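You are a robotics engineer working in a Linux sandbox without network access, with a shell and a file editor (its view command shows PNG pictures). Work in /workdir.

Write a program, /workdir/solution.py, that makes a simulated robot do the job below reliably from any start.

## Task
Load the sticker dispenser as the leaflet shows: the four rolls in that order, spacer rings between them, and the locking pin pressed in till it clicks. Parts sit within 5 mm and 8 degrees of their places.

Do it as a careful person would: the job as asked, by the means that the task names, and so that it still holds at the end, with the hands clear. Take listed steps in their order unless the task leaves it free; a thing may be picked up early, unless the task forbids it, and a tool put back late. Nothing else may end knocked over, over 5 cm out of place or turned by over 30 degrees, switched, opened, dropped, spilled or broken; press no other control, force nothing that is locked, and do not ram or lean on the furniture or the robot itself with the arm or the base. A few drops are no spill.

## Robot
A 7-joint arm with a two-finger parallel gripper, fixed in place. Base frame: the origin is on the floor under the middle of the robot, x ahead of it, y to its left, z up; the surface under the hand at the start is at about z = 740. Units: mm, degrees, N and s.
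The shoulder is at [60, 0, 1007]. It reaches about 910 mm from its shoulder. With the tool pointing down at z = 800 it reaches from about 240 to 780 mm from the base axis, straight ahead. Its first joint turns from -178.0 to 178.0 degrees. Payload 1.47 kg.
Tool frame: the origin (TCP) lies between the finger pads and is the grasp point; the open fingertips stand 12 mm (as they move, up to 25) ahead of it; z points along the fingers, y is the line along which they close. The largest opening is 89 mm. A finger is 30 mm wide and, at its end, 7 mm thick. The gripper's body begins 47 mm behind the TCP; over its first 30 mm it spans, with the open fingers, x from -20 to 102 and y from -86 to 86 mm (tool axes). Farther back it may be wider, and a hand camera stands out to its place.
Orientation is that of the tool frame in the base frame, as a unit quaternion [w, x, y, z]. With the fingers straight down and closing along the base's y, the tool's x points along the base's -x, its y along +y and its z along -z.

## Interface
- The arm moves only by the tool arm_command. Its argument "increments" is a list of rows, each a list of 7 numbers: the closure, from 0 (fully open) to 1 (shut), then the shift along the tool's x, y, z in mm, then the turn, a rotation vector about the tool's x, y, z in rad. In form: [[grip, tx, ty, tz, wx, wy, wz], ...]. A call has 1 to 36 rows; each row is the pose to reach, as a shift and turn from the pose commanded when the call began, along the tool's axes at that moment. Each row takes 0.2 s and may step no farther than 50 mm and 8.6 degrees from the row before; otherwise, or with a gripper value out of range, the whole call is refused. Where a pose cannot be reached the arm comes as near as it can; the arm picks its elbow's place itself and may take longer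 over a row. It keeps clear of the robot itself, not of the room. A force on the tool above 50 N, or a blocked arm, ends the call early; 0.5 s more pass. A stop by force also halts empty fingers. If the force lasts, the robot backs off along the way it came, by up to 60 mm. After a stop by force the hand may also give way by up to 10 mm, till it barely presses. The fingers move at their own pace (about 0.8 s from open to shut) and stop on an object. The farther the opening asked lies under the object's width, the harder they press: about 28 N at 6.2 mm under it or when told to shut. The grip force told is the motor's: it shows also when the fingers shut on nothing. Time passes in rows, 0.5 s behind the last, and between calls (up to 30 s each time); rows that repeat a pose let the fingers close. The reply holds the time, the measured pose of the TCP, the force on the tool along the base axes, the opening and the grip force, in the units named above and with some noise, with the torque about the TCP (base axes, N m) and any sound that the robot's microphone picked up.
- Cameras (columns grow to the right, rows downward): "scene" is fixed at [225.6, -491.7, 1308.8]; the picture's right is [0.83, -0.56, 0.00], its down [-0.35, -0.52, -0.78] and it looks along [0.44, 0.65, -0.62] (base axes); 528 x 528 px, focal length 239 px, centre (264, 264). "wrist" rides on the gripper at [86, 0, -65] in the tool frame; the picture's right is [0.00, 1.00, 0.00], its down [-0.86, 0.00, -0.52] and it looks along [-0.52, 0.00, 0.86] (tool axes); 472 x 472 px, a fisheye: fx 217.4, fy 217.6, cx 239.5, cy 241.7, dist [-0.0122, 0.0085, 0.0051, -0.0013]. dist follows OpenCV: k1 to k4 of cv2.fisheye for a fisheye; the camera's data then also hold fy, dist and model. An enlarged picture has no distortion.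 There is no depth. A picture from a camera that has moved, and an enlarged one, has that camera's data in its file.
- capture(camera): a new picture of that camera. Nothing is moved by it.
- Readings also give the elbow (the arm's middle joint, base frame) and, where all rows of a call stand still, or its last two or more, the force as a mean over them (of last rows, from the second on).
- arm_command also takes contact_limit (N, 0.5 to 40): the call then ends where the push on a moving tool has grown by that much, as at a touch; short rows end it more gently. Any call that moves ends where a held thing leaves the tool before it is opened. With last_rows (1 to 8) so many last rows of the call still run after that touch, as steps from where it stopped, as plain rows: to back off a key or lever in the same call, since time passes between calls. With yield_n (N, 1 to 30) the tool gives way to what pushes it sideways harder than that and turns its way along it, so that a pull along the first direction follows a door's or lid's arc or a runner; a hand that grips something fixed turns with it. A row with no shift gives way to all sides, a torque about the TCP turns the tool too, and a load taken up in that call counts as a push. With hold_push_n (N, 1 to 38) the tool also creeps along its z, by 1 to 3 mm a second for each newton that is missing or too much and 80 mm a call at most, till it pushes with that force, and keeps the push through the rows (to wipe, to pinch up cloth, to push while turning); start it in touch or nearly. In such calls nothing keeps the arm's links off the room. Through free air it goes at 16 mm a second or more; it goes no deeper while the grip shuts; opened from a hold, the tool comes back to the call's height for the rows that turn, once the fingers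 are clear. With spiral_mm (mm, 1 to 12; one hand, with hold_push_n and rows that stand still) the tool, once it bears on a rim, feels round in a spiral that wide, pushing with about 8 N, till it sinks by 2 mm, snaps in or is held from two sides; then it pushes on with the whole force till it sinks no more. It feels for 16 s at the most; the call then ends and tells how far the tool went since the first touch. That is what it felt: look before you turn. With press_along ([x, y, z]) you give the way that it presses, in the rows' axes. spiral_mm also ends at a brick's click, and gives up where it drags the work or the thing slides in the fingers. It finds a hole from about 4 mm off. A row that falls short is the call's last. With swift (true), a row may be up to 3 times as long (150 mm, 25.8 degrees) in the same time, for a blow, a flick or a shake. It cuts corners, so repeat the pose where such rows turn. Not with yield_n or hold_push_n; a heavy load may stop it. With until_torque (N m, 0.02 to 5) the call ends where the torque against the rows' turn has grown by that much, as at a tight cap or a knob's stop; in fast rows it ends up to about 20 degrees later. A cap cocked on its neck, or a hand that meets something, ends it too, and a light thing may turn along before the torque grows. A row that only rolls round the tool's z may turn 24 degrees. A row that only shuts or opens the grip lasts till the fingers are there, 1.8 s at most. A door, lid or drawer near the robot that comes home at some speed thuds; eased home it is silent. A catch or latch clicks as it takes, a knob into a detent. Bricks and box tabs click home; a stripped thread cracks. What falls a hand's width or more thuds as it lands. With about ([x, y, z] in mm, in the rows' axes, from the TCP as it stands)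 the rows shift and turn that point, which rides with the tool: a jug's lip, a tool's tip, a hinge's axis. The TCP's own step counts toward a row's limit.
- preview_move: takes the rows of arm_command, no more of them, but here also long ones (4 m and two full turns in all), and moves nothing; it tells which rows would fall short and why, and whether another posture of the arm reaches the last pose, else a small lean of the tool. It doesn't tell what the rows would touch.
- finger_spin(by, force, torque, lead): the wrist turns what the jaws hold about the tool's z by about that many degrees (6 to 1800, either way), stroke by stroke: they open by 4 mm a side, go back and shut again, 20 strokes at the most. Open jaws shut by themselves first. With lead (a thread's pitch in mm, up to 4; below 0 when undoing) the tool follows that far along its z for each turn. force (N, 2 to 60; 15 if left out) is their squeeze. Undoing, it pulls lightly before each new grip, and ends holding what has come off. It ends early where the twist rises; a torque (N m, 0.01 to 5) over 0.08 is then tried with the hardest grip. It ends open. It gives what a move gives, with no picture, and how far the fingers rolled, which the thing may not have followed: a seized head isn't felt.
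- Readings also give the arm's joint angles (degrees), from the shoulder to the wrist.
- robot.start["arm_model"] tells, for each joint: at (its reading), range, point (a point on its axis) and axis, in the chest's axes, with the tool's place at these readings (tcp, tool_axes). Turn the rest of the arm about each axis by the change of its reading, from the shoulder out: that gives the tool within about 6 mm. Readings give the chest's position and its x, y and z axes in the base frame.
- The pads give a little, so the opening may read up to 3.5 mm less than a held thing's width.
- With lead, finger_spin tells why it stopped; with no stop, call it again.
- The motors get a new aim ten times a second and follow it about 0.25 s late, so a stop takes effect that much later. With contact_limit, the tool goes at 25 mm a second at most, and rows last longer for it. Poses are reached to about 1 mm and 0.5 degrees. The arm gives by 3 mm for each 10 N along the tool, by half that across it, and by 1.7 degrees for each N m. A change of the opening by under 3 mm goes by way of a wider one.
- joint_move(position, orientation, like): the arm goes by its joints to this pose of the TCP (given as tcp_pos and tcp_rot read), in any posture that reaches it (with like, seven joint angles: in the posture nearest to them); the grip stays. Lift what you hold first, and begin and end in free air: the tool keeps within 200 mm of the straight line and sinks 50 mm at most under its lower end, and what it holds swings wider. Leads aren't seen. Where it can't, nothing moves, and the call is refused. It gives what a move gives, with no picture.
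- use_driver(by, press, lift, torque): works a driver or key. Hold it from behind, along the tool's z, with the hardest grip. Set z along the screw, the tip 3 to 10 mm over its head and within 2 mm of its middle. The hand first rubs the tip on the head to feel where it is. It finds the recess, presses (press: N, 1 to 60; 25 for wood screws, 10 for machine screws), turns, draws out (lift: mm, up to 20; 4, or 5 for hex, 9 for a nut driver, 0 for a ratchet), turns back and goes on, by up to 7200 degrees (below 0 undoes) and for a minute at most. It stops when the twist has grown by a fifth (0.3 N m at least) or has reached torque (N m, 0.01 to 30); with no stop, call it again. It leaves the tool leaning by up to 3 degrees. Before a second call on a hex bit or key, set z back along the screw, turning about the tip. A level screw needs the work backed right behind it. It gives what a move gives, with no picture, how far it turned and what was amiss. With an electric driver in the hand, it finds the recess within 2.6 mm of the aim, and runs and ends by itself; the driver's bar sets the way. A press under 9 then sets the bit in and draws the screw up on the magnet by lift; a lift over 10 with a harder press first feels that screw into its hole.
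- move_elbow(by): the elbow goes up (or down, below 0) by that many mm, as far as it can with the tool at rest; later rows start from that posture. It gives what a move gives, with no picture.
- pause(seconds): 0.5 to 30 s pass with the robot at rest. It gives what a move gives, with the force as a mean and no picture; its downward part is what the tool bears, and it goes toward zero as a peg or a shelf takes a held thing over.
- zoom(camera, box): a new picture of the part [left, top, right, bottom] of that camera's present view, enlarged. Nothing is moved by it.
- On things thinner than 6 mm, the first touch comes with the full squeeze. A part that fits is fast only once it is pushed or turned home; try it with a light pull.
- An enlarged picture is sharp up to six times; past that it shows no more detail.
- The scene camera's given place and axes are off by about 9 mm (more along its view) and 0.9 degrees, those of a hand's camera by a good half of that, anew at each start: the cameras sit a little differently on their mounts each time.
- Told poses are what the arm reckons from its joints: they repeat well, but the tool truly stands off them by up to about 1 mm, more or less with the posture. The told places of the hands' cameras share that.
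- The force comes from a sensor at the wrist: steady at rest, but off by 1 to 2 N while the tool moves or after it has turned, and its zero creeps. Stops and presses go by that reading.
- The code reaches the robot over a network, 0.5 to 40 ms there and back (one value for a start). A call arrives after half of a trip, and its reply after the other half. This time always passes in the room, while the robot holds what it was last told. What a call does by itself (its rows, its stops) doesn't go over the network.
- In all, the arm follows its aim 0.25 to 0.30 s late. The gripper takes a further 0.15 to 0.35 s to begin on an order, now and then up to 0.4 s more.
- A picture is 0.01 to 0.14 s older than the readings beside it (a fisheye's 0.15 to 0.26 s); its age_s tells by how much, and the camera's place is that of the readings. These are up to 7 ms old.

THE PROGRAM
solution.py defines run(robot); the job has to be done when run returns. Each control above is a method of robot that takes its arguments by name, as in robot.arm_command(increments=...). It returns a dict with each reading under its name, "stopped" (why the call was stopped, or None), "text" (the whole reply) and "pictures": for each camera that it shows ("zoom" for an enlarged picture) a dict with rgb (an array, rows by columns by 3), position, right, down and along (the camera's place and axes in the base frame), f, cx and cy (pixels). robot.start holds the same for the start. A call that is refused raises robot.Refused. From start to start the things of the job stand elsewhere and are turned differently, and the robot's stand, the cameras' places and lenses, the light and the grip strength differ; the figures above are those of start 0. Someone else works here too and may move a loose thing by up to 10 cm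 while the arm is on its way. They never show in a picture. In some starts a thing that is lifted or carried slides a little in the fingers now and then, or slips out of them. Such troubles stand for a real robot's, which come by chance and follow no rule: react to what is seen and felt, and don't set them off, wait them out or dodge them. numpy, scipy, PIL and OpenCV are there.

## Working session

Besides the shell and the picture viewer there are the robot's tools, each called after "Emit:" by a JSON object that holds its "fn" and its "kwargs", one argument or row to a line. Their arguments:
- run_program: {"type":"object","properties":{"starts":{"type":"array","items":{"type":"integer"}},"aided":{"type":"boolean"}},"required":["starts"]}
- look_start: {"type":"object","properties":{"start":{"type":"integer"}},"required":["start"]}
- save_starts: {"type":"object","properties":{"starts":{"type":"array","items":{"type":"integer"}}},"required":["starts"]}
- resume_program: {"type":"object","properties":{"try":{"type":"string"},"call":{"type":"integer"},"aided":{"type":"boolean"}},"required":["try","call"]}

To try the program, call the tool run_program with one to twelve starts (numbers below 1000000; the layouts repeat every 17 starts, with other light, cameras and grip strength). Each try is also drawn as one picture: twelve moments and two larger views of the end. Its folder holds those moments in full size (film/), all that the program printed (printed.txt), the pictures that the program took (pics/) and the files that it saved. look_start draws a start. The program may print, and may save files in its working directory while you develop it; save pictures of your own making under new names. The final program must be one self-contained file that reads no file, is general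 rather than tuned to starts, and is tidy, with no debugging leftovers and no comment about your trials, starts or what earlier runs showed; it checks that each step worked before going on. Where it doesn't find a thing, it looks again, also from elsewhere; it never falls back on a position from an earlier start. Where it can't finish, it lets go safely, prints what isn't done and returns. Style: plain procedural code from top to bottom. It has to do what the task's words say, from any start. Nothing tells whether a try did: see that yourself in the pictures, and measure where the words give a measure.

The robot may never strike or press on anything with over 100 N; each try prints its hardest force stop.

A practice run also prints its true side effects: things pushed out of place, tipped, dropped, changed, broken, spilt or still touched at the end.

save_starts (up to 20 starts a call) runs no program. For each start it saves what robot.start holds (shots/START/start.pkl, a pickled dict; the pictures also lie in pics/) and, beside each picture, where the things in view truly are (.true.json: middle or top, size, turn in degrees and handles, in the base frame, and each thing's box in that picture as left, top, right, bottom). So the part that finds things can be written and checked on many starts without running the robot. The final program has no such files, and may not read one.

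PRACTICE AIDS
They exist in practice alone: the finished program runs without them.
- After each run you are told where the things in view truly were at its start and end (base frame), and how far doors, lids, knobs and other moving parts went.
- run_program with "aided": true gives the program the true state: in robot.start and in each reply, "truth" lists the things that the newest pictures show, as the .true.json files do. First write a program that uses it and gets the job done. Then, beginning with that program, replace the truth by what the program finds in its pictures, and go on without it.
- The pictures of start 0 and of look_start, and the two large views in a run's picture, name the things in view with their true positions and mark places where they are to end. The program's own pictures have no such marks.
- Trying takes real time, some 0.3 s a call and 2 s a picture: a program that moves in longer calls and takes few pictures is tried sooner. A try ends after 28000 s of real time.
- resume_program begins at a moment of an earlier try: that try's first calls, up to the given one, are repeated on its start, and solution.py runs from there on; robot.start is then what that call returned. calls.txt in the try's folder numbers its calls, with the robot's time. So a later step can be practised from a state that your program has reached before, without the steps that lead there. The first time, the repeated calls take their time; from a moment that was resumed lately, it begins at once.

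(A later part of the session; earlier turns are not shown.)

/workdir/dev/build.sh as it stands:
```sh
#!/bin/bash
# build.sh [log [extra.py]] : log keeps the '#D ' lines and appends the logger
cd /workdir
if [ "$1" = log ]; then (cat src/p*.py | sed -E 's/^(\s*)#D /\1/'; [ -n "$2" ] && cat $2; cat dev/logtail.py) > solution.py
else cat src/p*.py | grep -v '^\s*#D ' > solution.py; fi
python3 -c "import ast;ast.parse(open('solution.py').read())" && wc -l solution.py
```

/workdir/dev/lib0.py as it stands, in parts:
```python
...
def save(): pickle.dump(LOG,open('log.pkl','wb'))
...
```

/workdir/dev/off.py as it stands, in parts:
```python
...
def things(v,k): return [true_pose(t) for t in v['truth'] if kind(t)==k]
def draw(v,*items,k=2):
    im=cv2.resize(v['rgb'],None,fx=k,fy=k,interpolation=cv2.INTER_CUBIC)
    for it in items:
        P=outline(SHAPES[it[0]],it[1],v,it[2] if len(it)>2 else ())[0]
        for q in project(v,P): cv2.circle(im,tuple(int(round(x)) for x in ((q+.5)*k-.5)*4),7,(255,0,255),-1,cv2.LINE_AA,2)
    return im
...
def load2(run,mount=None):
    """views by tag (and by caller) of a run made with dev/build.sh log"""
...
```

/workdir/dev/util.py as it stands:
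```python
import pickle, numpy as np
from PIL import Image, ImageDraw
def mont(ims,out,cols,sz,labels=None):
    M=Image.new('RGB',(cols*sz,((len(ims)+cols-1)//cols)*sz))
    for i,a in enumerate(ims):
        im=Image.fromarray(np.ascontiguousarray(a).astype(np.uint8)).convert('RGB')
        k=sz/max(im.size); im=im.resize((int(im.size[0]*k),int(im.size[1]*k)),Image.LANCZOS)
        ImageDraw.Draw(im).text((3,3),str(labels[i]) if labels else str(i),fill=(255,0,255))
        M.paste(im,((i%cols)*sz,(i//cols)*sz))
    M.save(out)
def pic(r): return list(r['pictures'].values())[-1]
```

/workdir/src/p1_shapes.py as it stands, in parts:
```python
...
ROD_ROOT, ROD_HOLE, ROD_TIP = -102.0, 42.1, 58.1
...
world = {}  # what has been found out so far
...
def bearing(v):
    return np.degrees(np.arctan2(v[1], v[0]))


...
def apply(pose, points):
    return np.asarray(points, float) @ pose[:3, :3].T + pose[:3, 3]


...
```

```bash
cd /workdir && dev/build.sh log && cat dev/tr.py dev/stats.py | head -80
```

```text
1623 solution.py
import pickle,sys,numpy as np
D=pickle.load(open(f'/workdir/runs/{sys.argv[1]}/log2.pkl','rb')); a,b=int(sys.argv[2]),int(sys.argv[3]); names=sys.argv[4:]
for e in D['log']:
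    if a<=e['n']<=b and 'tcp_pos' in e:
        y=[(t['name'][:6],*[int(c) for c in t['centre']],int(t['yaw']),t.get('tilt')) for t in e.get('truth') or [] if any(n in t['name'] for n in names)]
        print(e['n'],'<'.join(e['stack'][1:3]),len(e['kw'].get('increments',[])),e['time'],e['tcp_pos'],e['wrist_force'],e['grip_width'],e['grip_force'],e.get('heard') or '',(e['stopped'] or '')[:40],*y)
exec(open('/workdir/dev/off.py').read())
for run in sys.argv[1:]:
    D=pickle.load(open(f'/workdir/runs/{run}/log2.pkl','rb')); L=D['log']; H={'roll':[],'ring':[]}; R=[]; P=[]; A=[]
    for i,e in enumerate(L):
        if 'tcp_pos' not in e or not e.get('truth'): continue
        T=e['truth']; d=[true_pose(t) for t in T if kind(t)=='dispenser']
        if e['stack'][2:4]==['move','thread_disc'] and e['held'] and L[i-1]['call']=='zoom' and L[i-2]['call']=='zoom' and i+1<len(L) and 'slide_on' in L[i+1]['stack']:
            est=tool_of(e)@e['held'][1]; k=e['held'][0].split()[0]; t=min((np.array(t['centre']) for t in T if kind(t)==k),key=lambda c:np.linalg.norm(c-est[:3,3]))
            disp=e['places']['dispenser']; Rm=disp[:3,:3].T
            H['ring' if k=='ring' else 'roll'].append(Rm@(est[:3,3]-t)); R.append(np.r_[Rm@(disp[:3,3]-d[0][:3,3]),wrap(bearing(disp[:,0])-bearing(d[0][:,0]))])
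            A.append((inverse(disp)@est)[:3,3]-[0,0,ROD_HEIGHT])
    print(run[4:],'roll',np.mean(H['roll'],0),'ring',np.mean(H['ring'],0),'disp',np.mean(R,0),'aim',np.abs(A).max(0)[1:], 'mount',(inverse(D['told'])@L[-1]['mount'])[:3,3])
```

Emit:
{"fn": "run_program", "kwargs": {
  "starts": [47,44],
  "aided": true
}}

```text
start 47: the program ran to its end; ended at 896 s after 451 calls; force stops 0; side effects: none; picture: runs/016_start47/film.png
truly, at the start (base frame, mm): sticker dispenser middle [623.0, 78.0, 794.0], turned -146.0 degrees; blue sticker roll middle [641.0, -231.0, 775.0], turned -164.0 degrees; spacer ring middle [512.0, 409.0, 777.0], turned -15.0 degrees; red sticker roll middle [607.0, -116.0, 775.0], turned -164.0 degrees; spacer ring middle [498.0, 356.0, 777.0], turned -15.0 degrees; yellow sticker roll middle [658.0, -289.0, 775.0], turned -164.0 degrees; spacer ring middle [484.0, 303.0, 777.0], turned -15.0 degrees; green sticker roll middle [624.0, -174.0, 775.0], turned -164.0 degrees; locking pin middle [674.0, -344.0, 782.0], turned -74.0 degrees; roll cradle middle [638.0, -222.0, 759.0], turned -74.0 degrees
truly, at the end (base frame, mm): sticker dispenser middle [623.0, 78.0, 794.0], turned -146.0 degrees; blue sticker roll middle [697.0, 128.0, 814.0], turned 124.0 degrees; spacer ring middle [621.0, 76.0, 814.0], turned 124.0 degrees; red sticker roll middle [667.0, 107.0, 814.0], turned 124.0 degrees; spacer ring middle [651.0, 97.0, 814.0], turned 124.0 degrees; yellow sticker roll middle [636.0, 87.0, 814.0], turned -56.0 degrees; spacer ring middle [682.0, 118.0, 814.0], turned 124.0 degrees; green sticker roll middle [605.0, 66.0, 814.0], turned -56.0 degrees; locking pin middle [587.0, 53.0, 850.0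], turned -123.0 degrees; leaflet middle [901.0, 127.0, 873.0], turned -89.0 degrees; roll cradle middle [638.0, -222.0, 759.0], turned -74.0 degrees; spacer cradle middle [497.0, 356.0, 747.0], turned -105.0 degrees
Not done: the pin is not to be found. Still to be put on: pin.

start 44: the program ran to its end; ended at 780 s after 411 calls; force stops 0; side effects: none; picture: runs/016_start44/film.png
truly, at the start (base frame, mm): sticker dispenser middle [407.0, -355.0, 794.0], turned -108.0 degrees; blue sticker roll middle [219.0, -606.0, 775.0], turned 123.0 degrees; spacer ring middle [682.0, -218.0, 777.0], turned -13.0 degrees; red sticker roll middle [319.0, -541.0, 775.0], turned 123.0 degrees; spacer ring middle [670.0, -271.0, 777.0], turned -13.0 degrees; yellow sticker roll middle [168.0, -639.0, 775.0], turned 123.0 degrees; spacer ring middle [657.0, -325.0, 777.0], turned -13.0 degrees; green sticker roll middle [269.0, -573.0, 775.0], turned 123.0 degrees; locking pin middle [149.0, -672.0, 758.0], turned -167.0 degrees; roll cradle middle [227.0, -600.0, 759.0], turned -147.0 degrees
truly, at the end (base frame, mm): sticker dispenser middle [407.0, -355.0, 794.0], turned -108.0 degrees; blue sticker roll middle [434.0, -270.0, 814.0], turned 162.0 degrees; spacer ring middle [429.0, -287.0, 814.0], turned 162.0 degrees; red sticker roll middle [423.0, -305.0, 814.0], turned -18.0 degrees; spacer ring middle [417.0, -323.0, 814.0], turned 162.0 degrees; yellow sticker roll middle [411.0, -340.0, 814.0], turned -18.0 degrees; spacer ring middle [406.0, -358.0, 814.0], turned -18.0 degrees; green sticker roll middle [400.0, -376.0, 814.0], turned 162.0 degrees; locking pin middle [394.0, -395.0, 831.0], turned 149.0 degrees; leaflet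 middle [529.0, -666.0, 873.0], turned -142.0 degrees; roll cradle middle [227.0, -601.0, 759.0], turned -147.0 degrees; spacer cradle middle [671.0, -272.0, 747.0], turned -102.0 degrees
Trying again: a move ended early (stopped in row 32: the held thing left the tool; the commanded pose is now the measured one)
Trying again: a move ended early (out of reach)
Trying again: a move ended early (out of reach)
Trying again: a move ended early (out of reach)
Trying again: a move ended early (out of reach)
Trying again: a move ended early (out of reach)
Trying again: a move ended early (out of reach)
Trying again: a move ended early (out of reach)
Trying again: a move ended early (out of reach)
Trying again: a move ended early (out of reach)
Trying again: a move ended early (out of reach)
Not done: the pin is not home. Still to be put on: pin.
```

```bash
cd /workdir && grep -n "pin" runs/016_start47/mylog.txt | head -5; awk '/find_pin/{f=1} f' runs/016_start47/mylog.txt | cut -c1-230 | head -90; tail -1 runs/016_start47/mylog.txt
```

```text
330:[228] arm_command rest<travel<survey<find_pin 24 [412.5, 296.2, 1059.8] F [0.2, 0.2, 0.0] w 70.30 J [45, -20, -4, 129, -2, 49, 2]  
331:[229] capture survey<find_pin<load_pin
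332:[230] arm_command rest<travel<survey<find_pin 11 [513.0, 79.6, 1059.7] F [0.2, 0.2, 0.0] w 70.30 J [27, -21, -15, 129, -8, 49, 6]  
333:[231] capture survey<find_pin<load_pin
334:[232] arm_command rest<travel<survey<find_pin 11 [491.0, -157.3, 1060.0] F [0.0, 0.1, 0.1] w 70.30 J [11, -23, -27, 129, -16, 51, 12]  
[228] arm_command rest<travel<survey<find_pin 24 [412.5, 296.2, 1059.8] F [0.2, 0.2, 0.0] w 70.30 J [45, -20, -4, 129, -2, 49, 2]  
[229] capture survey<find_pin<load_pin
[230] arm_command rest<travel<survey<find_pin 11 [513.0, 79.6, 1059.7] F [0.2, 0.2, 0.0] w 70.30 J [27, -21, -15, 129, -8, 49, 6]  
[231] capture survey<find_pin<load_pin
[232] arm_command rest<travel<survey<find_pin 11 [491.0, -157.3, 1060.0] F [0.0, 0.1, 0.1] w 70.30 J [11, -23, -27, 129, -16, 51, 12]  
[233] capture survey<find_pin<load_pin
[234] arm_command rest<travel<survey<find_pin 11 [354.3, -352.4, 1060.0] F [0.1, 0.2, 0.3] w 70.30 J [-5, -27, -38, 129, -23, 53, 18]  
[235] move_elbow survey<find_pin<load_pin 0 [354.2, -352.2, 1059.8] F [-0.1, -0.1, 0.4] w 70.30 J [-15, -24, -31, 129, -18, 51, 13]  
[236] capture survey<find_pin<load_pin
[237] arm_command rest<travel<survey<find_pin 11 [139.0, -452.3, 1060.1] F [0.1, 0.0, 0.1] w 70.30 J [-33, -28, -40, 129, -25, 53, 19]  
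[238] move_elbow survey<find_pin<load_pin 0 [139.0, -452.4, 1059.9] F [0.2, 0.1, 0.2] w 70.30 J [-73, -20, -7, 130, -3, 49, 2]  
[239] capture survey<find_pin<load_pin
[239] cradle 0.5006384 [ 638.22 -221.98  741.28] -73.75
[239] tray 0.5973563 [498.17 356.69 739.97] 74.79
[240] arm_command rest<travel<look_from<look_at 25 [665.8, -291.5, 921.0] F [-0.2, 0.2, 0.3] w 70.30 J [-36, 47, 19, 58, -14, 77, -110]  
[241] zoom look_at_pin<find_pin<load_pin
[242] arm_command rest<travel<look_from<look_at 18 [748.9, -391.7, 899.8] F [0.1, 0.3, 0.1] w 70.30 J [-28, 56, -2, 52, 2, 48, -1]  
[243] zoom look_at_pin<find_pin<load_pin
[244] arm_command rest<travel<look_from<look_at 18 [636.2, -378.5, 921.0] F [-0.2, 0.4, -0.2] w 70.30 J [-24, 54, -22, 47, 18, 82, 110]  
[245] zoom look_at_pin<find_pin<load_pin
[245] cradle 0.26 [-0.38 -1.01 -0.53]
[245] look pin 0.5617346 [ 672.1  -343.31  805.4 ] [ 0.    0.01 -1.  ]
[245] grip pin 2 [-0.17  0.    0.98] [0. 0. 8.] 17 True 14 9.16
[246] arm_command rest<travel<close_on<pick_up 9 [672.4, -332.8, 900.3] F [0.1, 0.2, -0.1] w 70.30 J [-17, 50, -17, 57, 5, 71, 67]  
[247] arm_command set_opening<close_on<pick_up<load_pin 1 [672.3, -332.8, 900.3] F [-0.1, 0.2, 0.0] w 34.40 J [-17, 50, -17, 57, 5, 71, 67]  
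[248] arm_command rest<move<close_on<pick_up 3 [672.9, -332.3, 872.7] F [-0.1, 0.0, -0.1] w 34.40 J [-16, 51, -17, 60, 5, 67, 67]  
[249] zoom refit_part<close_on<pick_up<load_pin
[249] refit pin 0.8547731 [ 1.33 -0.3  -0.25] 0.91
[250] arm_command rest<move<close_on<pick_up 3 [673.9, -334.7, 866.6] F [0.0, 0.3, 0.1] w 34.40 J [-17, 52, -17, 59, 6, 67, 67]  
[251] arm_command feel<<genexpr><close_on<pick_up 11 [673.6, -342.8, 813.3] F [0.0, -0.3, -0.1] w 34.40 J [-18, 56, -16, 60, 6, 61, 66]  
[252] zoom refit_part<close_on<pick_up<load_pin
[252] refit pin 0.64610964 [-0.06 -1.6  -0.19] 0.08
[253] arm_command set_opening<close_on<pick_up<load_pin 1 [673.6, -342.8, 813.2] F [0.0, -0.2, 0.0] w 17.60 J [-18, 56, -16, 60, 6, 61, 66]  
[254] arm_command rest<pick_up<load_pin 10 [673.6, -342.9, 899.6] F [0.0, -0.1, -0.3] w 17.60 J [-19, 53, -17, 52, 6, 73, 66]  
[255] arm_command rest<travel<start_pin<load_pin 17 [589.0, 53.9, 933.5] F [-0.2, -0.3, -0.2] w 17.60 J [26, 22, -22, 94, 3, 74, 150]  
[256] zoom start_pin<load_pin
[256] dispenser 0.9110583 [-0.59 -0.05  0.  ] 0.12
[257] zoom check_held<start_pin<load_pin
[257] held pin 0.7898626 [-6.76  0.1   5.72] [-0.04  6.97 -0.01]
[258] arm_command rest<move<start_pin<load_pin 3 [583.4, 50.0, 916.2] F [-0.4, 0.0, -0.2] w 17.60 J [26, 16, -22, 106, 5, 62, 148]  
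[259] arm_command feel<<genexpr><start_pin<load_pin 6 [583.9, 50.6, 902.1] F [0.5, 0.0, -0.2] w 17.60 J [26, 17, -22, 107, 6, 60, 148]  
[260] zoom check_held<start_pin<load_pin
[260] held pin 0.77405304 [ 0.81  0.23 -0.5 ] [-0.   -1.76  0.  ]
[261] zoom start_pin<load_pin
[261] dispenser 0.9051183 [ 0.1  -0.14  0.  ] -0.04
[262] arm_command rest<move<start_pin<load_pin 3 [584.6, 51.3, 898.0] F [0.5, 0.1, -0.2] w 17.60 J [26, 19, -22, 105, 5, 62, 148]  
[263] arm_command ease_in<start_pin<load_pin 12 [584.5, 50.9, 889.1] F [0.1, -0.2, 0.6] w 17.60 J [26, 20, -22, 106, 5, 60, 148]  stopped in row 7: the force on the tool changed by as much as was asked; the commanded pos
[264] arm_command ease_in<start_pin<load_pin 3 [584.6, 50.9, 889.0] F [-0.4, -0.3, 2.5] w 17.60 J [26, 20, -22, 106, 6, 60, 148]  
[264] ease 9.30 2.70 [-0.9 -0.4  0. ] True
[265] arm_command ease_in<start_pin<load_pin 7 [584.7, 51.0, 889.1] F [0.5, 0.3, 0.8] w 17.60 J [26, 20, -22, 106, 6, 60, 148]  stopped in row 3: the force on the tool changed by as much as was asked; the commanded pos
[266] arm_command ease_in<start_pin<load_pin 3 [584.1, 50.5, 889.0] F [0.8, 1.0, 2.3] w 17.60 J [26, 19, -22, 106, 6, 60, 148]  
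[266] ease 9.30 2.50 [0.3 0.9 0. ] True
[267] arm_command ease_in<start_pin<load_pin 7 [583.9, 50.1, 889.1] F [0.2, -0.2, 1.3] w 17.60 J [26, 20, -22, 106, 5, 60, 148]  stopped in row 3: the force on the tool changed by as much as was asked; the commanded pos
[268] arm_command ease_in<start_pin<load_pin 3 [583.9, 50.1, 889.0] F [-0.3, -0.2, 2.6] w 17.60 J [26, 20, -22, 106, 5, 60, 148]  
[268] ease 9.30 2.80 [-0.8 -0.3  0. ] True
[269] arm_command ease_in<start_pin<load_pin 7 [583.6, 51.1, 889.1] F [0.1, -0.6, 1.2] w 17.60 J [26, 20, -22, 106, 5, 60, 148]  stopped in row 3: the force on the tool changed by as much as was asked; the commanded pos
[270] arm_command ease_in<start_pin<load_pin 3 [583.6, 51.4, 889.0] F [-0.5, -0.3, 2.5] w 17.60 J [26, 20, -22, 106, 5, 60, 148]  
[270] ease 9.30 2.70 [-1.  -0.4  0. ] True
[271] arm_command rest<move<start_pin<load_pin 4 [584.1, 52.0, 896.0] F [-0.1, 0.2, -0.2] w 17.60 J [26, 19, -22, 105, 5, 61, 148]  
[272] arm_command rest<move<start_pin<load_pin 3 [582.8, 51.4, 898.5] F [-0.1, 0.1, 0.0] w 17.60 J [26, 19, -22, 105, 5, 62, 148]  
[273] arm_command ease_in<start_pin<load_pin 12 [583.2, 50.6, 889.2] F [0.0, 0.0, 0.8] w 17.60 J [26, 19, -22, 106, 5, 60, 148]  stopped in row 8: the force on the tool changed by as much as was asked; the commanded pos
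[274] arm_command ease_in<start_pin<load_pin 3 [582.9, 50.3, 889.0] F [-0.1, 0.0, 2.5] w 17.60 J [26, 19, -22, 106, 5, 60, 148]  
[274] ease 9.30 2.50 [ 0.  -0.1  0. ] True
[275] arm_command ease_in<start_pin<load_pin 7 [582.9, 50.2, 889.1] F [0.1, -0.2, 1.2] w 17.60 J [26, 19, -22, 106, 5, 60, 148]  stopped in row 3: the force on the tool changed by as much as was asked; the commanded pos
[276] arm_command ease_in<start_pin<load_pin 3 [582.9, 50.2, 889.0] F [-0.2, -0.1, 2.6] w 17.60 J [26, 19, -22, 106, 5, 60, 148]  
[276] ease 9.30 2.60 [-0.1 -0.2  0. ] True
[277] arm_command ease_in<start_pin<load_pin 7 [583.1, 50.2, 889.1] F [0.4, 0.2, 1.2] w 17.60 J [26, 19, -22, 106, 5, 60, 148]  stopped in row 4: the force on the tool changed by as much as was asked; the commanded pos
[278] arm_command ease_in<start_pin<load_pin 3 [583.1, 50.2, 889.0] F [-0.3, 0.1, 2.5] w 17.60 J [26, 19, -22, 106, 5, 60, 148]  
[278] ease 9.30 2.50 [-0.2  0.   0. ] True
[279] arm_command ease_in<start_pin<load_pin 7 [582.9, 50.1, 889.1] F [0.1, -0.2, 1.4] w 17.60 J [26, 19, -22, 106, 5, 60, 148]  stopped in row 3: the force on the tool changed by as much as was asked; the commanded pos
[280] arm_command ease_in<start_pin<load_pin 3 [582.7, 49.8, 889.0] F [0.1, 0.0, 2.4] w 17.60 J [26, 19, -22, 106, 5, 60, 148]  
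[280] ease 9.30 2.40 [ 0.2 -0.1  0. ] True
[281] arm_command rest<move<start_pin<load_pin 4 [582.3, 50.2, 896.5] F [-0.1, 0.0, -0.1] w 17.60 J [26, 19, -22, 106, 5, 61, 148]  
[282] arm_command rest<move<start_pin<load_pin 3 [585.2, 52.3, 898.6] F [0.0, -0.1, -0.3] w 17.60 J [26, 19, -22, 105, 5, 62, 148]  
[283] arm_command ease_in<start_pin<load_pin 12 [585.4, 52.0, 880.1] F [1.6, 1.3, 0.6] w 17.60 J [26, 20, -21, 106, 6, 59, 148]  
[283] ease 0.40 0.90 [1.6 1.4 0. ] False
[284] arm_command set_opening<let_go<start_pin<load_pin 1 [585.1, 51.8, 879.9] F [0.4, 0.1, 0.2] w 35.30 J [26, 20, -21, 106, 6, 59, 148]  
[285] arm_command rest<follow<let_go<start_pin 7 [589.2, 54.8, 939.5] F [0.0, 0.1, 0.2] w 35.30 J [26, 17, -22, 100, 4, 68, 149]  
[286] arm_command rest<travel<press_pin<load_pin 10 [587.7, 53.5, 937.5] F [0.1, 0.1, 0.2] w 35.30 J [20, 13, -15, 106, 4, 61, 89]  
[287] arm_command set_opening<press_pin<load_pin 1 [587.7, 53.5, 937.5] F [0.1, 0.2, 0.2] w 30.00 J [20, 13, -15, 106, 4, 61, 90]  
[288] zoom press_pin<load_pin
[288] dispenser 0.90671474 [0.21 0.2  0.  ] -0.07
[289] zoom press_pin<load_pin
[289] in hole 0.32390863 [ 0.03  0.   15.47] [ 0.   -0.02 -1.  ]
[290] arm_command rest<travel<survey<find_pin 19 [412.4, 296.0, 1060.7] F [0.5, 0.3, 0.3] w 30.00 J [39, -20, 1, 129, 0, 49, 0]  
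[291] capture survey<find_pin<load_pin
[292] arm_command rest<travel<survey<find_pin 11 [513.3, 79.5, 1060.5] F [0.5, -0.1, 0.2] w 30.00 J [25, -21, -13, 129, -6, 49, 5]  
[293] capture survey<find_pin<load_pin
[294] arm_command rest<travel<survey<find_pin 11 [492.1, -157.5, 1059.7] F [0.3, 0.2, 0.2] w 30.00 J [9, -22, -25, 129, -14, 50, 10]  
[295] capture survey<find_pin<load_pin
cpu 120.8
```

```bash
cd /workdir && awk '/find_pin/{f=1} f' runs/016_start44/mylog.txt | cut -c1-230 | head -110; tail -1 runs/016_start44/mylog.txt
```

```text
[248] arm_command rest<travel<survey<find_pin 13 [139.6, -453.2, 1059.9] F [0.1, -0.2, 0.1] w 70.40 J [-76, -20, -4, 130, -2, 49, 1]  
[249] capture survey<find_pin<load_pin
[250] arm_command rest<travel<survey<find_pin 11 [356.0, -352.7, 1059.8] F [0.2, 0.1, 0.4] w 70.40 J [-61, -21, 10, 130, 5, 48, -3]  
[251] capture survey<find_pin<load_pin
[252] arm_command rest<travel<survey<find_pin 11 [492.5, -157.2, 1060.3] F [-0.1, 0.1, -0.2] w 70.40 J [-45, -22, 22, 129, 12, 50, -9]  
[253] capture survey<find_pin<load_pin
[254] arm_command rest<travel<survey<find_pin 11 [512.0, 80.5, 1060.3] F [0.0, 0.1, -0.1] w 70.40 J [-28, -24, 32, 129, 19, 51, -15]  
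[255] move_elbow survey<find_pin<load_pin 0 [512.1, 80.6, 1060.0] F [0.2, 0.1, -0.1] w 70.40 J [-14, -22, 22, 129, 12, 50, -9]  
[256] capture survey<find_pin<load_pin
[257] arm_command rest<travel<survey<find_pin 11 [412.0, 295.9, 1059.5] F [-0.1, -0.1, -0.3] w 70.40 J [3, -24, 32, 129, 18, 51, -14]  
[258] move_elbow survey<find_pin<load_pin 0 [412.0, 295.9, 1059.2] F [0.0, 0.4, -0.1] w 70.40 J [16, -22, 22, 129, 11, 50, -8]  
[259] capture survey<find_pin<load_pin
[259] cradle 0.56444764 [ 230.8  -600.71  740.07] -146.54
[259] tray 0.620556 [ 669.89 -269.97  742.81] -102.53
[260] arm_command rest<travel<look_from<look_at 36 [326.6, -557.8, 947.7] F [-0.2, -0.2, 0.1] w 70.40 J [-45, 29, -26, 85, 14, 65, 88]  
[261] arm_command rest<travel<look_from<look_at 11 [95.5, -651.5, 923.2] F [-0.1, -0.5, 0.2] w 70.40 J [-67, 44, -32, 67, 23, 75, 105]  
[262] move_elbow look_from<look_at<look_at_pin<find_pin 0 [95.7, -651.4, 922.9] F [0.2, -0.1, 0.0] w 70.40 J [-73, 41, -22, 68, 15, 74, 109]  
[263] zoom look_at_pin<find_pin<load_pin
[264] arm_command rest<travel<look_from<look_at 18 [154.4, -706.0, 906.9] F [-0.1, -0.2, 0.3] w 70.40 J [-82, 43, 0, 68, 0, 57, 0]  
[265] zoom look_at_pin<find_pin<load_pin
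[266] arm_command rest<travel<look_from<look_at 18 [195.0, -636.4, 922.5] F [0.4, -0.1, 0.1] w 70.40 J [-92, 41, 22, 69, -15, 73, -109]  
[267] zoom look_at_pin<find_pin<load_pin
[267] cradle 0.48 [ 2.19 -1.62 -0.36]
[267] look pin 0.5497654 [ 144.03 -647.64  757.26] [ 0.24 -0.97  0.02]
[267] grip pin 106 [1. 0. 0.] [-50.   0.  18.] 17 True 2 1.00
[268] arm_command rest<travel<close_on<pick_up 17 [155.7, -695.4, 900.4] F [0.0, -0.4, -0.2] w 70.40 J [-82, 55, 0, 45, 0, 79, -6]  
[269] arm_command set_opening<close_on<pick_up<load_pin 1 [155.8, -695.4, 900.5] F [0.5, -0.2, 0.1] w 23.20 J [-82, 55, 0, 45, 0, 79, -6]  
[270] arm_command rest<move<close_on<pick_up 5 [155.5, -694.6, 835.9] F [0.4, -0.3, -0.4] w 23.20 J [-82, 56, 0, 54, 1, 69, -6]  
[271] zoom refit_part<close_on<pick_up<load_pin
[271] refit pin 0.62008184 [ 0.31 -0.5   0.16] 0.25
[272] arm_command rest<move<close_on<pick_up 3 [156.7, -696.2, 830.0] F [0.1, -0.4, 0.1] w 23.20 J [-82, 57, 0, 53, 1, 69, -6]  
[273] arm_command feel<<genexpr><close_on<pick_up 11 [156.4, -697.1, 776.3] F [0.1, -0.1, 0.1] w 23.20 J [-83, 61, 2, 55, -1, 63, -6]  
[274] zoom refit_part<close_on<pick_up<load_pin
[274] refit pin 0.63374925 [-0.26  0.23  0.37] 0.61
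[275] arm_command set_opening<close_on<pick_up<load_pin 1 [156.4, -697.0, 776.1] F [-0.2, 0.1, -0.3] w 5.60 J [-83, 61, 2, 55, -1, 63, -6]  
[276] arm_command rest<pick_up<load_pin 12 [156.7, -696.5, 900.1] F [-0.1, 0.1, -0.1] w 5.60 J [-82, 57, 1, 42, -1, 81, -6]  
[277] arm_command rest<travel<lay_down<load_pin 11 [29.7, -567.1, 899.7] F [-0.1, 0.1, -0.6] w 5.60 J [-104, 23, 12, 99, -5, 59, -82]  
[278] arm_command rest<move<lay_down<load_pin 7 [29.8, -567.4, 811.5] F [-0.2, -0.2, 0.0] w 5.60 J [-102, 30, 10, 104, -7, 47, -81]  
[279] arm_command feel<lay_down<load_pin 20 [29.9, -567.8, 766.1] F [0.1, 0.3, 0.1] w 5.60 J [-102, 35, 10, 104, -9, 42, -79]  stopped in row 20: the force on the tool changed by as much as was asked; the commanded po
[280] arm_command feel<lay_down<load_pin 1 [29.8, -567.8, 766.1] F [-0.2, 0.0, 0.6] w 5.60 J [-102, 35, 10, 104, -9, 42, -79]  stopped in row 1: the force on the tool changed by as much as was asked; the commanded pos
[281] arm_command set_opening<let_go<lay_down<load_pin 1 [29.8, -567.8, 766.1] F [-0.2, -0.3, 0.2] w 22.80 J [-102, 35, 10, 104, -9, 42, -79]  
[282] arm_command rest<follow<let_go<lay_down 10 [29.5, -567.4, 900.6] F [0.0, -0.1, 0.2] w 22.80 J [-103, 22, 11, 99, -5, 59, -82]  
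[283] arm_command rest<travel<look_from<look_at 7 [31.8, -567.4, 900.9] F [0.0, -0.2, 0.2] w 22.80 J [-106, 23, 15, 99, -7, 59, -113]  
[284] zoom look_at_pin<find_pin<load_pin
[285] arm_command rest<travel<look_from<look_at 18 [-25.7, -607.6, 901.3] F [-0.3, -0.6, 0.3] w 22.80 J [-95, 31, -4, 85, 3, 63, -2]  
[286] zoom look_at_pin<find_pin<load_pin
[287] arm_command rest<travel<look_from<look_at 18 [-71.7, -554.1, 901.7] F [-0.2, -0.7, 0.5] w 22.80 J [-80, 24, -27, 99, 13, 60, 109]  
[288] zoom look_at_pin<find_pin<load_pin
[288] cradle 0.00 [-30.  -4.   0.]
[288] look pin 0.6354668 [ -15.46 -560.49  749.12] [ 0.98 -0.15 -0.11]
[288] grip pin 2 [1. 0. 0.] [ 0.  0. 21.] 17 True 2 6.41
[289] arm_command rest<travel<close_on<pick_up 30 [-6.8, -563.3, 900.4] F [0.0, -0.2, 0.2] w 22.80 J [-98, 23, 4, 97, -9, 61, -81]  
[290] arm_command set_opening<close_on<pick_up<load_pin 1 [-6.8, -563.3, 900.4] F [0.0, -0.1, 0.3] w 34.90 J [-98, 23, 4, 97, -9, 61, -81]  
[291] arm_command rest<move<close_on<pick_up 5 [-6.2, -563.2, 829.2] F [0.0, -0.3, 0.2] w 34.90 J [-99, 29, 5, 102, -11, 52, -79]  
[292] zoom refit_part<close_on<pick_up<load_pin
[292] refit pin 0.7493935 [-0.11 -0.6   0.11] 0.39
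[293] arm_command rest<move<close_on<pick_up 3 [-7.8, -564.0, 823.6] F [0.0, -0.3, 0.2] w 34.90 J [-99, 29, 5, 102, -11, 51, -79]  
[294] arm_command feel<<genexpr><close_on<pick_up 11 [-13.9, -561.1, 769.3] F [-0.2, 0.2, -0.4] w 34.90 J [-99, 34, 4, 103, -12, 44, -78]  
[295] zoom refit_part<close_on<pick_up<load_pin
[295] refit pin 0.7259258 [-0.5   0.66 -0.63] 0.15
[296] arm_command set_opening<close_on<pick_up<load_pin 1 [-13.8, -562.3, 769.7] F [0.2, -0.1, 0.0] w 17.60 J [-99, 34, 4, 103, -12, 44, -78]  
[297] arm_command rest<pick_up<load_pin 11 [-13.4, -563.1, 900.2] F [-0.2, 0.0, -0.5] w 17.60 J [-99, 23, 4, 98, -9, 61, -82]  
[298] arm_command rest<travel<start_pin<load_pin 24 [379.9, -409.4, 923.9] F [-0.5, 0.3, -0.1] w 17.60 J [-90, 52, 17, 81, 55, 109, 46]  
[299] zoom start_pin<load_pin
[299] dispenser 0.8641376 [1.3  0.15 0.  ] -0.27
[300] zoom check_held<start_pin<load_pin
[300] held pin 0.71644884 [ 0.37 -0.74 -0.25] [ 0.   -1.62  0.35]
[301] arm_command rest<move<start_pin<load_pin 4 [379.7, -409.6, 902.2] F [-0.5, 0.0, 0.0] w 17.60 J [-89, 54, 16, 81, 54, 107, 44]  
[302] arm_command feel<<genexpr><start_pin<load_pin 6 [379.6, -409.7, 888.6] F [0.3, 0.4, -0.4] w 17.60 J [-88, 56, 16, 80, 54, 107, 44]  
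[303] zoom check_held<start_pin<load_pin
[303] held pin 0.7126566 [-1.78  0.06  1.49] [ 0.01 -1.88 -0.02]
[304] zoom start_pin<load_pin
[304] dispenser 0.9528657 [-0.27  0.08  0.  ] 0.11
[305] arm_command rest<move<start_pin<load_pin 4 [378.0, -410.8, 883.9] F [0.2, 0.0, -0.5] w 17.60 J [-88, 55, 15, 80, 53, 106, 43]  
[306] arm_command ease_in<start_pin<load_pin 12 [378.2, -410.7, 881.7] F [-0.2, 0.0, 1.4] w 17.60 J [-88, 56, 15, 80, 53, 106, 43]  stopped in row 4: the force on the tool changed by as much as was asked; the commanded pos
[307] arm_command ease_in<start_pin<load_pin 3 [378.2, -410.7, 881.6] F [-0.5, 0.2, 2.9] w 17.60 J [-88, 56, 15, 80, 53, 106, 43]  
[307] ease 15.60 3.40 [-0.7  0.2  0. ] True
[308] arm_command ease_in<start_pin<load_pin 11 [378.2, -410.6, 881.7] F [0.0, 0.2, 1.7] w 17.60 J [-88, 56, 15, 80, 53, 106, 43]  stopped in row 3: the force on the tool changed by as much as was asked; the commanded pos
[309] arm_command ease_in<start_pin<load_pin 3 [378.2, -410.6, 881.6] F [-0.3, 0.4, 3.1] w 17.60 J [-88, 56, 15, 80, 53, 106, 43]  
[309] ease 15.60 3.60 [-0.5  0.4  0. ] True
[310] arm_command ease_in<start_pin<load_pin 10 [378.2, -410.6, 881.7] F [-0.1, -0.1, 1.4] w 17.60 J [-88, 56, 15, 80, 53, 106, 43]  stopped in row 3: the force on the tool changed by as much as was asked; the commanded pos
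[311] arm_command ease_in<start_pin<load_pin 3 [378.1, -410.6, 881.5] F [-0.4, 0.3, 2.7] w 17.60 J [-88, 56, 15, 80, 53, 106, 43]  
[311] ease 15.50 3.20 [-0.6  0.3  0. ] True
[312] arm_command ease_in<start_pin<load_pin 11 [378.4, -410.9, 881.7] F [-0.1, 0.6, 1.6] w 17.60 J [-88, 56, 15, 80, 53, 106, 43]  stopped in row 2: the force on the tool changed by as much as was asked; the commanded pos
[313] arm_command ease_in<start_pin<load_pin 3 [378.3, -411.0, 881.6] F [-0.4, 0.0, 2.8] w 17.60 J [-88, 56, 15, 80, 53, 106, 43]  
[313] ease 15.60 3.30 [-0.6  0.   0. ] True
[314] arm_command rest<move<start_pin<load_pin 3 [378.6, -410.9, 882.2] F [0.0, 0.2, -0.1] w 17.60 J [-88, 55, 15, 80, 53, 106, 43]  
[315] arm_command rest<move<start_pin<load_pin 3 [378.3, -413.4, 884.7] F [0.1, -0.1, -0.3] w 17.60 J [-88, 55, 15, 80, 53, 106, 44]  
[316] arm_command ease_in<start_pin<load_pin 12 [377.5, -412.3, 881.6] F [-0.3, 0.2, 1.3] w 17.60 J [-88, 55, 15, 80, 53, 106, 43]  stopped in row 4: the force on the tool changed by as much as was asked; the commanded pos
[317] arm_command ease_in<start_pin<load_pin 3 [377.5, -412.1, 881.7] F [-0.6, 0.6, 3.0] w 17.60 J [-88, 55, 14, 80, 53, 106, 43]  
[317] ease 15.70 3.30 [-0.7  0.7  0. ] True
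[318] arm_command ease_in<start_pin<load_pin 10 [377.5, -412.1, 881.7] F [0.1, 0.2, 1.0] w 17.60 J [-88, 55, 14, 80, 53, 106, 43]  stopped in row 2: the force on the tool changed by as much as was asked; the commanded pos
[319] arm_command ease_in<start_pin<load_pin 3 [377.4, -412.2, 881.7] F [-0.4, 0.4, 2.6] w 17.60 J [-88, 55, 14, 80, 53, 106, 43]  
[319] ease 15.70 2.90 [-0.5  0.5  0. ] True
[320] arm_command ease_in<start_pin<load_pin 10 [377.4, -412.3, 881.7] F [-0.2, -0.2, 1.0] w 17.60 J [-88, 55, 14, 80, 53, 106, 43]  stopped in row 3: the force on the tool changed by as much as was asked; the commanded pos
[321] arm_command ease_in<start_pin<load_pin 3 [377.4, -412.3, 881.7] F [-0.5, 0.3, 2.6] w 17.60 J [-88, 55, 14, 80, 53, 106, 43]  
[321] ease 15.70 2.90 [-0.6  0.4  0. ] True
[322] arm_command ease_in<start_pin<load_pin 10 [377.3, -412.8, 881.6] F [-0.2, -0.2, 1.8] w 17.60 J [-88, 56, 14, 79, 53, 106, 43]  stopped in row 3: the force on the tool changed by as much as was asked; the commanded pos
[323] arm_command ease_in<start_pin<load_pin 3 [376.9, -412.1, 881.3] F [-0.8, -0.4, 3.0] w 17.60 J [-88, 56, 14, 80, 53, 106, 43]  
[323] ease 15.30 3.30 [-0.9 -0.3  0. ] True
[324] arm_command rest<move<start_pin<load_pin 3 [376.8, -411.9, 883.0] F [0.1, -0.4, -0.1] w 17.60 J [-88, 55, 14, 80, 53, 106, 43]  
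[325] arm_command rest<move<start_pin<load_pin 3 [379.2, -410.1, 884.8] F [0.2, -0.2, -0.1] w 17.60 J [-88, 55, 15, 80, 53, 106, 43]  
[326] arm_command ease_in<start_pin<load_pin 12 [380.0, -410.2, 881.5] F [0.1, -0.2, 0.7] w 17.60 J [-88, 55, 15, 80, 53, 106, 43]  stopped in row 5: the force on the tool changed by as much as was asked; the commanded pos
[327] arm_command ease_in<start_pin<load_pin 3 [380.0, -409.7, 881.4] F [-0.2, -0.3, 3.1] w 17.60 J [-88, 55, 15, 80, 53, 106, 42]  
[327] ease 15.40 3.20 [-0.4 -0.1  0. ] True
[328] arm_command ease_in<start_pin<load_pin 10 [380.4, -409.1, 866.1] F [0.3, 0.3, 1.7] w 17.60 J [-87, 57, 14, 80, 53, 105, 42]  
[328] ease 0.10 1.80 [0.1 0.5 0. ] False
[329] arm_command set_opening<let_go<start_pin<load_pin 1 [380.1, -409.2, 865.8] F [0.1, 0.0, -0.1] w 34.40 J [-87, 57, 14, 80, 53, 105, 42]  
[330] arm_command rest<follow<let_go<start_pin 7 [339.4, -453.7, 899.8] F [-0.2, -0.2, 0.3] w 34.40 J [-90, 61, 14, 67, 52, 114, 48]  
[331] arm_command rest<travel<press_pin<load_pin 18 [393.7, -395.4, 936.9] F [0.1, 0.0, -0.1] w 34.40 J [-62, 11, 13, 109, -3, 61, 1]  
cpu 79.2
```

```bash
cd /workdir && awk '/^\[331\]/{f=1} f' runs/016_start44/mylog.txt | cut -c1-260 | head -24; echo; grep -n "left the tool" runs/016_start44/mylog.txt | cut -c1-250; ls runs/016_start47/pics | tail -80 | head -30; cat dev/off.py; cat dev/mont.py
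```

```text
[331] arm_command rest<travel<press_pin<load_pin 18 [393.7, -395.4, 936.9] F [0.1, 0.0, -0.1] w 34.40 J [-62, 11, 13, 109, -3, 61, 1]  
[332] arm_command set_opening<press_pin<load_pin 1 [393.8, -395.5, 936.9] F [0.0, 0.2, -0.1] w 30.40 J [-62, 11, 13, 109, -3, 61, 1]  
[333] zoom press_pin<load_pin
[333] dispenser 0.7914966 [-0.97 -0.22  0.  ] 0.20
[334] zoom press_pin<load_pin
[334] in hole 0.7051858 [-0.06 -0.03 15.33] [-0.    0.01 -1.  ]
[335] arm_command set_opening<press_pin<load_pin 1 [393.8, -395.5, 936.9] F [0.0, 0.3, 0.1] w 0.00 J [-62, 11, 13, 109, -3, 61, 1]  
[336] arm_command rest<move<press_pin<load_pin 4 [394.5, -394.0, 911.6] F [0.2, 0.0, -0.3] w 0.00 J [-62, 12, 13, 111, -3, 57, 0]  
[337] arm_command feel<press_pin<load_pin 22 [395.3, -395.4, 887.3] F [-1.5, 2.0, 13.4] w 0.00 J [-61, 14, 12, 113, -4, 53, 1] snap 
[337] press -0.03 [-1.5  2.  13.4] True
[338] arm_command rest<move<press_pin<load_pin 5 [394.0, -394.4, 928.4] F [0.1, 0.1, -0.1] w 0.00 J [-61, 11, 12, 110, -2, 59, 0]  
[339] arm_command rest<travel<press_pin<load_pin 3 [394.5, -394.1, 937.2] F [0.1, 0.1, 0.1] w 0.00 J [-61, 11, 12, 109, -2, 60, 0]  
[340] arm_command set_opening<press_pin<load_pin 1 [394.5, -394.1, 937.1] F [-0.1, 0.3, 0.1] w 30.00 J [-61, 11, 12, 109, -2, 60, 0]  
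[341] zoom press_pin<load_pin
[341] dispenser 0.77010465 [-0.1   0.28  0.  ] -0.02
[342] zoom press_pin<load_pin
[342] in hole 0.71798915 [ 0.05 -0.11 27.43] [-0.01  0.01 -1.  ]
[343] arm_command set_opening<press_pin<load_pin 1 [394.5, -394.1, 937.1] F [0.0, 0.3, 0.2] w 0.00 J [-61, 11, 12, 109, -2, 60, 0]  
[344] arm_command rest<move<press_pin<load_pin 4 [394.6, -393.8, 911.3] F [0.4, 0.2, -0.2] w 0.00 J [-64, 12, 16, 112, -4, 56, 1]  
[345] arm_command feel<press_pin<load_pin 22 [395.7, -396.2, 887.2] F [-1.9, 2.6, 12.8] w 0.00 J [-64, 15, 15, 113, -5, 53, 2]  
[345] press -0.13 [-1.9  2.6 12.8] False
[346] arm_command rest<move<press_pin<load_pin 4 [393.8, -392.3, 902.9] F [0.2, 0.1, 0.2] w 0.00 J [-64, 13, 15, 113, -4, 55, 1]  
[347] arm_command rest<travel<press_pin<load_pin 4 [394.3, -394.8, 937.6] F [0.0, 0.1, 0.5] w 0.00 J [-63, 11, 15, 109, -3, 61, 1]  
[348] arm_command set_opening<press_pin<load_pin 1 [394.3, -394.8, 937.5] F [-0.2, 0.0, 0.2] w 30.00 J [-63, 11, 15, 109, -3, 61, 1]  

141:[99] arm_command rest<travel<thread_disc<load_disc 32 [380.2, -437.1, 920.0] F [-0.5, 0.5, -0.1] w 0.00 J [-84, 19, 34, 104, -12, 60, -117] thud stopped in row 32: the held thing left the tool; the commanded pose is now the measured on
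409_zoom.json
409_zoom.png
411_zoom.json
411_zoom.png
413_zoom.json
413_zoom.png
416_zoom.json
416_zoom.png
418_zoom.json
418_zoom.png
421_zoom.json
421_zoom.png
423_zoom.json
423_zoom.png
425_zoom.json
425_zoom.png
427_zoom.json
427_zoom.png
429_zoom.json
429_zoom.png
431_zoom.json
431_zoom.png
433_zoom.json
433_zoom.png
436_zoom.json
436_zoom.png
438_zoom.json
438_zoom.png
440_zoom.json
440_zoom.png
# offline helpers: load the sources and logs
import sys,pickle,time,numpy as np
sys.path.insert(0,'/workdir/dev')
from util import mont,pic
import os
for f in sorted(os.listdir('/workdir/src')):
    if f.startswith('p') and f.endswith('.py'): exec(compile(open('/workdir/src/'+f).read(),f,'exec'))
np.set_printoptions(precision=2,suppress=True,linewidth=170)
def tool_of(r):
    q=r['tcp_rot']; return frame(Rotation.from_quat([*q[1:],q[0]]).as_matrix(),r['tcp_pos'])
def load(run):
    L=pickle.load(open(f'/workdir/runs/{run}/log.pkl','rb')); s=L[0][1]; world.clear()
    world['told mount']=world['mount']=inverse(tool_of(s))@camera_pose(s['pictures']['wrist']); world['table']=740.; world['places']={}
    V={}
    for t,r in L[1:]:
        if t=='scene' or 'last' not in r: continue
        v=make_view(pic(r),r['last']['grip_width']); v['truth']=r.get('truth'); v['rgb']=pic(r)['rgb']; V.setdefault(t,[]).append(v)
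    learn_table_colour((V.get('survey') or list(V.values())[0])[0]['image'])
    return V
def true_pose(t):
    c=np.array(t['centre']); n=t['name']; R=turn(Z*t['yaw'])
    if 'dispenser' in n or 'cradle' in n: return frame(R,[c[0],c[1],740])
    if 'leaflet' in n: return frame(R,[c[0],c[1],740]-R[:,1]*92)
    if 'pin' in n:
        ax=-(R@turn(X*t['tilt']))[:,2]; return along(ax,c-21.5*ax)
    return frame(turn(Z*(t['yaw']+90)),c)
def kind(t):
    n=t['name']; return {'sticker dispenser':'dispenser','spacer ring':'ring','locking pin':'pin','roll cradle':'cradle','spacer cradle':None}.get(n,n.split()[0])
def things(v,k): return [true_pose(t) for t in v['truth'] if kind(t)==k]
def draw(v,*items,k=2):
    im=cv2.resize(v['rgb'],None,fx=k,fy=k,interpolation=cv2.INTER_CUBIC)
    for it in items:
        P=outline(SHAPES[it[0]],it[1],v,it[2] if len(it)>2 else ())[0]
        for q in project(v,P): cv2.circle(im,tuple(int(round(x)) for x in ((q+.5)*k-.5)*4),7,(255,0,255),-1,cv2.LINE_AA,2)
    return im
RUNS=['009_start%d'%s for s in (1,2,3,7,9,10,11,15)]
import json,glob
def start_truth(run):
    n=int(run.split('start')[1])%17
    T=json.load(open(glob.glob(f'/workdir/shots/{n}/pics/*scene.true.json')[0]))
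    T=T if isinstance(T,list) else T['things']
    return T
def err(p,t): 
    if p is None: return None
    d=inverse(t)@p; return np.r_[d[:3,3],turn_of(d[:3,:3])].round(1)
def tr(run,k): return [true_pose(t) for t in start_truth(run) if kind(t)==k]
from PIL import Image
def load2(run,mount=None):
    """views by tag (and by caller) of a run made with dev/build.sh log"""
    D=pickle.load(open(f'/workdir/runs/{run}/log2.pkl','rb')); world.clear()
    world.update({'told mount':D['told'],'mount':D['told'] if mount is None else mount,'table':740.,'places':{}})
    files=sorted((f for f in glob.glob(f'/workdir/runs/{run}/pics/*.png') if '/000_' not in f),key=lambda f:int(os.path.basename(f).split('_')[0]))
    V={}; world['log']=D['log']; [e['stack'].extend(['']*3) for e in D['log']]; T=list(D['start'].get('truth') or [])
    for e in D['log']:
        for k,p in e['pics'].items():
            if e['call'] not in('capture','zoom'): continue
            p=dict(p); p['rgb']=np.array(Image.open(files.pop(0)).convert('RGB'))
            v=make_view(p,e['opening']); v.update(rgb=p['rgb'],truth=e.get('truth'),e=e,n=e['n']); V.setdefault(e['tag'] or e['stack'][1],[]).append(v); V.setdefault('all',[]).append(v)
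    learn_table_colour(V['all'][0]['image'])
    return V
def tr2(V,k):
    out=[]
    for v in V['all']:
        for p in things(v,k):
            if all(distance(p,q)>5 for q in out): out.append(p)
    return out
RUNS2=['011_start1','011_start9']+['012_start%d'%s for s in (20,24,27,28,29,31,32,22,33,25)]
def dbg(*a): print(*[round(float(x),2) if isinstance(x,float) else x for x in a])
def derr(p,t):
    d=inverse(t)@p; a=d[:3,0]*np.sign(d[0,0]); return np.r_[d[:3,3],np.degrees(a[1:])].round(1)
import sys
from PIL import Image, ImageDraw
out=sys.argv[1]; cols=int(sys.argv[2]); sz=int(sys.argv[3]); fs=sys.argv[4:]
M=Image.new('RGB',(cols*sz,((len(fs)+cols-1)//cols)*sz))
for i,f in enumerate(fs):
    im=Image.open(f).convert('RGB'); im.thumbnail((sz,sz),Image.LANCZOS) if max(im.size)>sz else None
    if max(im.size)<sz: im=im.resize((sz*im.size[0]//max(im.size),sz*im.size[1]//max(im.size)),Image.BICUBIC)
    ImageDraw.Draw(im).text((3,3),'/'.join(f.split('/')[-3:]).replace('/pics',''),fill=(255,0,255))
    M.paste(im,((i%cols)*sz,(i//cols)*sz))
M.save(out)
```

```bash
cd /workdir && cat > /tmp/a.py <<'E'
exec(open('/workdir/dev/off.py').read())
ims=[]
for run,ns in (('016_start47',(257,260,261,289)),('016_start44',(300,303,304,334))):
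    V=load2(run)
    for v in V['all']:
        if v['n'] in ns:
            e=v['e']; world['mount']=e['mount']
            tp=things(v,'pin')
            print(run,v['n'],[ (t['centre'],t['yaw'],t.get('tilt')) for t in v['truth'] if 'pin' in t['name'] or 'disp' in t['name']], 'est disp',e['places']['dispenser'][:3,3],bearing(e['places']['dispenser'][:,0]))
            i=[k for k,x in enumerate(world['log']) if x['n']==v['n']][0]
            h=world['log'][i+1]['held']
            it=[('dispenser',e['places']['dispenser'])]
            if h: 
                est=v['tool']@h[1]; it.append(('pin',est)); print('   est centre',apply(est,21.5*X),est[:3,0],'tip',apply(est,53*X), 'true tip',[apply(p,53*X) for p in tp], 'hole',apply(e['places']['dispenser'],(ROD_HOLE,0,87)),[apply(p,(ROD_HOLE,0,87)) for p in things(v,'dispenser')])
            ims.append(cv2.resize(draw(v,*it),(480,480)))
Image.fromarray(np.vstack([np.hstack(ims[:4]),np.hstack(ims[4:])])).save('/tmp/m.png')
E
python3 /tmp/a.py
```

```text
016_start47 257 [([623.0, 78.0, 794.0], -146.0, 0), ([587.0, 53.0, 903.0], -124.0, 2)] est disp [623.11  77.47 740.02] -145.93859539443122
   est centre [590.22  55.58 897.84] [-0.11 -0.07 -0.99] tip [586.88  53.49 866.59] true tip [array([587.91,  52.39, 871.52])] hole [588.23  53.89 827.02] [array([588.1 ,  54.46, 827.  ])]
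016_start47 260 [([623.0, 78.0, 794.0], -146.0, 0), ([585.0, 52.0, 872.0], -123.0, 5)] est disp [623.11  77.47 740.02] -145.93859539443122
   est centre [588.33  54.98 867.54] [ 0.03  0.02 -1.  ] tip [589.13  55.68 836.06] true tip [array([587.3 ,  50.5 , 840.62])] hole [588.23  53.89 827.02] [array([588.1 ,  54.46, 827.  ])]
016_start47 261 [([623.0, 78.0, 794.0], -146.0, 0), ([585.0, 52.0, 872.0], -123.0, 5)] est disp [623.11  77.47 740.02] -145.93859539443122
   est centre [588.23  54.97 867.54] [ 0.03  0.02 -1.  ] tip [589.03  55.66 836.05] true tip [array([587.3 ,  50.5 , 840.62])] hole [588.23  53.89 827.02] [array([588.1 ,  54.46, 827.  ])]
016_start47 289 [([623.0, 78.0, 794.0], -146.0, 0), ([587.0, 53.0, 850.0], -123.0, 4)] est disp [622.89  77.24 740.02] -146.04976804148757
016_start44 300 [([407.0, -355.0, 794.0], -108.0, 0), ([393.0, -394.0, 902.0], 150.0, 1)] est disp [ 407.07 -355.4   740.05] -108.36751721658933
   est centre [ 395.28 -394.54  901.44] [ 0.01  0.02 -1.  ] tip [ 395.65 -393.77  869.95] true tip [array([ 392.73, -394.48,  870.5 ])] hole [ 393.8  -395.36  827.05] [array([ 393.99, -395.04,  827.  ])]
016_start44 303 [([407.0, -355.0, 794.0], -108.0, 0), ([393.0, -395.0, 866.0], 150.0, 0)] est disp [ 407.07 -355.4   740.05] -108.36751721658933
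   est centre [ 396.22 -393.48  867.49] [ 0.02  0.03 -1.  ] tip [ 396.85 -392.64  836.  ] true tip [array([ 393. , -395. ,  834.5])] hole [ 393.8  -395.36  827.05] [array([ 393.99, -395.04,  827.  ])]
016_start44 304 [([407.0, -355.0, 794.0], -108.0, 0), ([393.0, -395.0, 866.0], 150.0, 0)] est disp [ 407.07 -355.4   740.05] -108.36751721658933
   est centre [ 396.13 -393.47  867.47] [ 0.02  0.03 -1.  ] tip [ 396.75 -392.63  835.98] true tip [array([ 393. , -395. ,  834.5])] hole [ 393.8  -395.36  827.05] [array([ 393.99, -395.04,  827.  ])]
016_start44 334 [([407.0, -355.0, 794.0], -108.0, 0), ([394.0, -395.0, 843.0], 150.0, 0)] est disp [ 407.32 -354.19  740.05] -108.05668003890847
```

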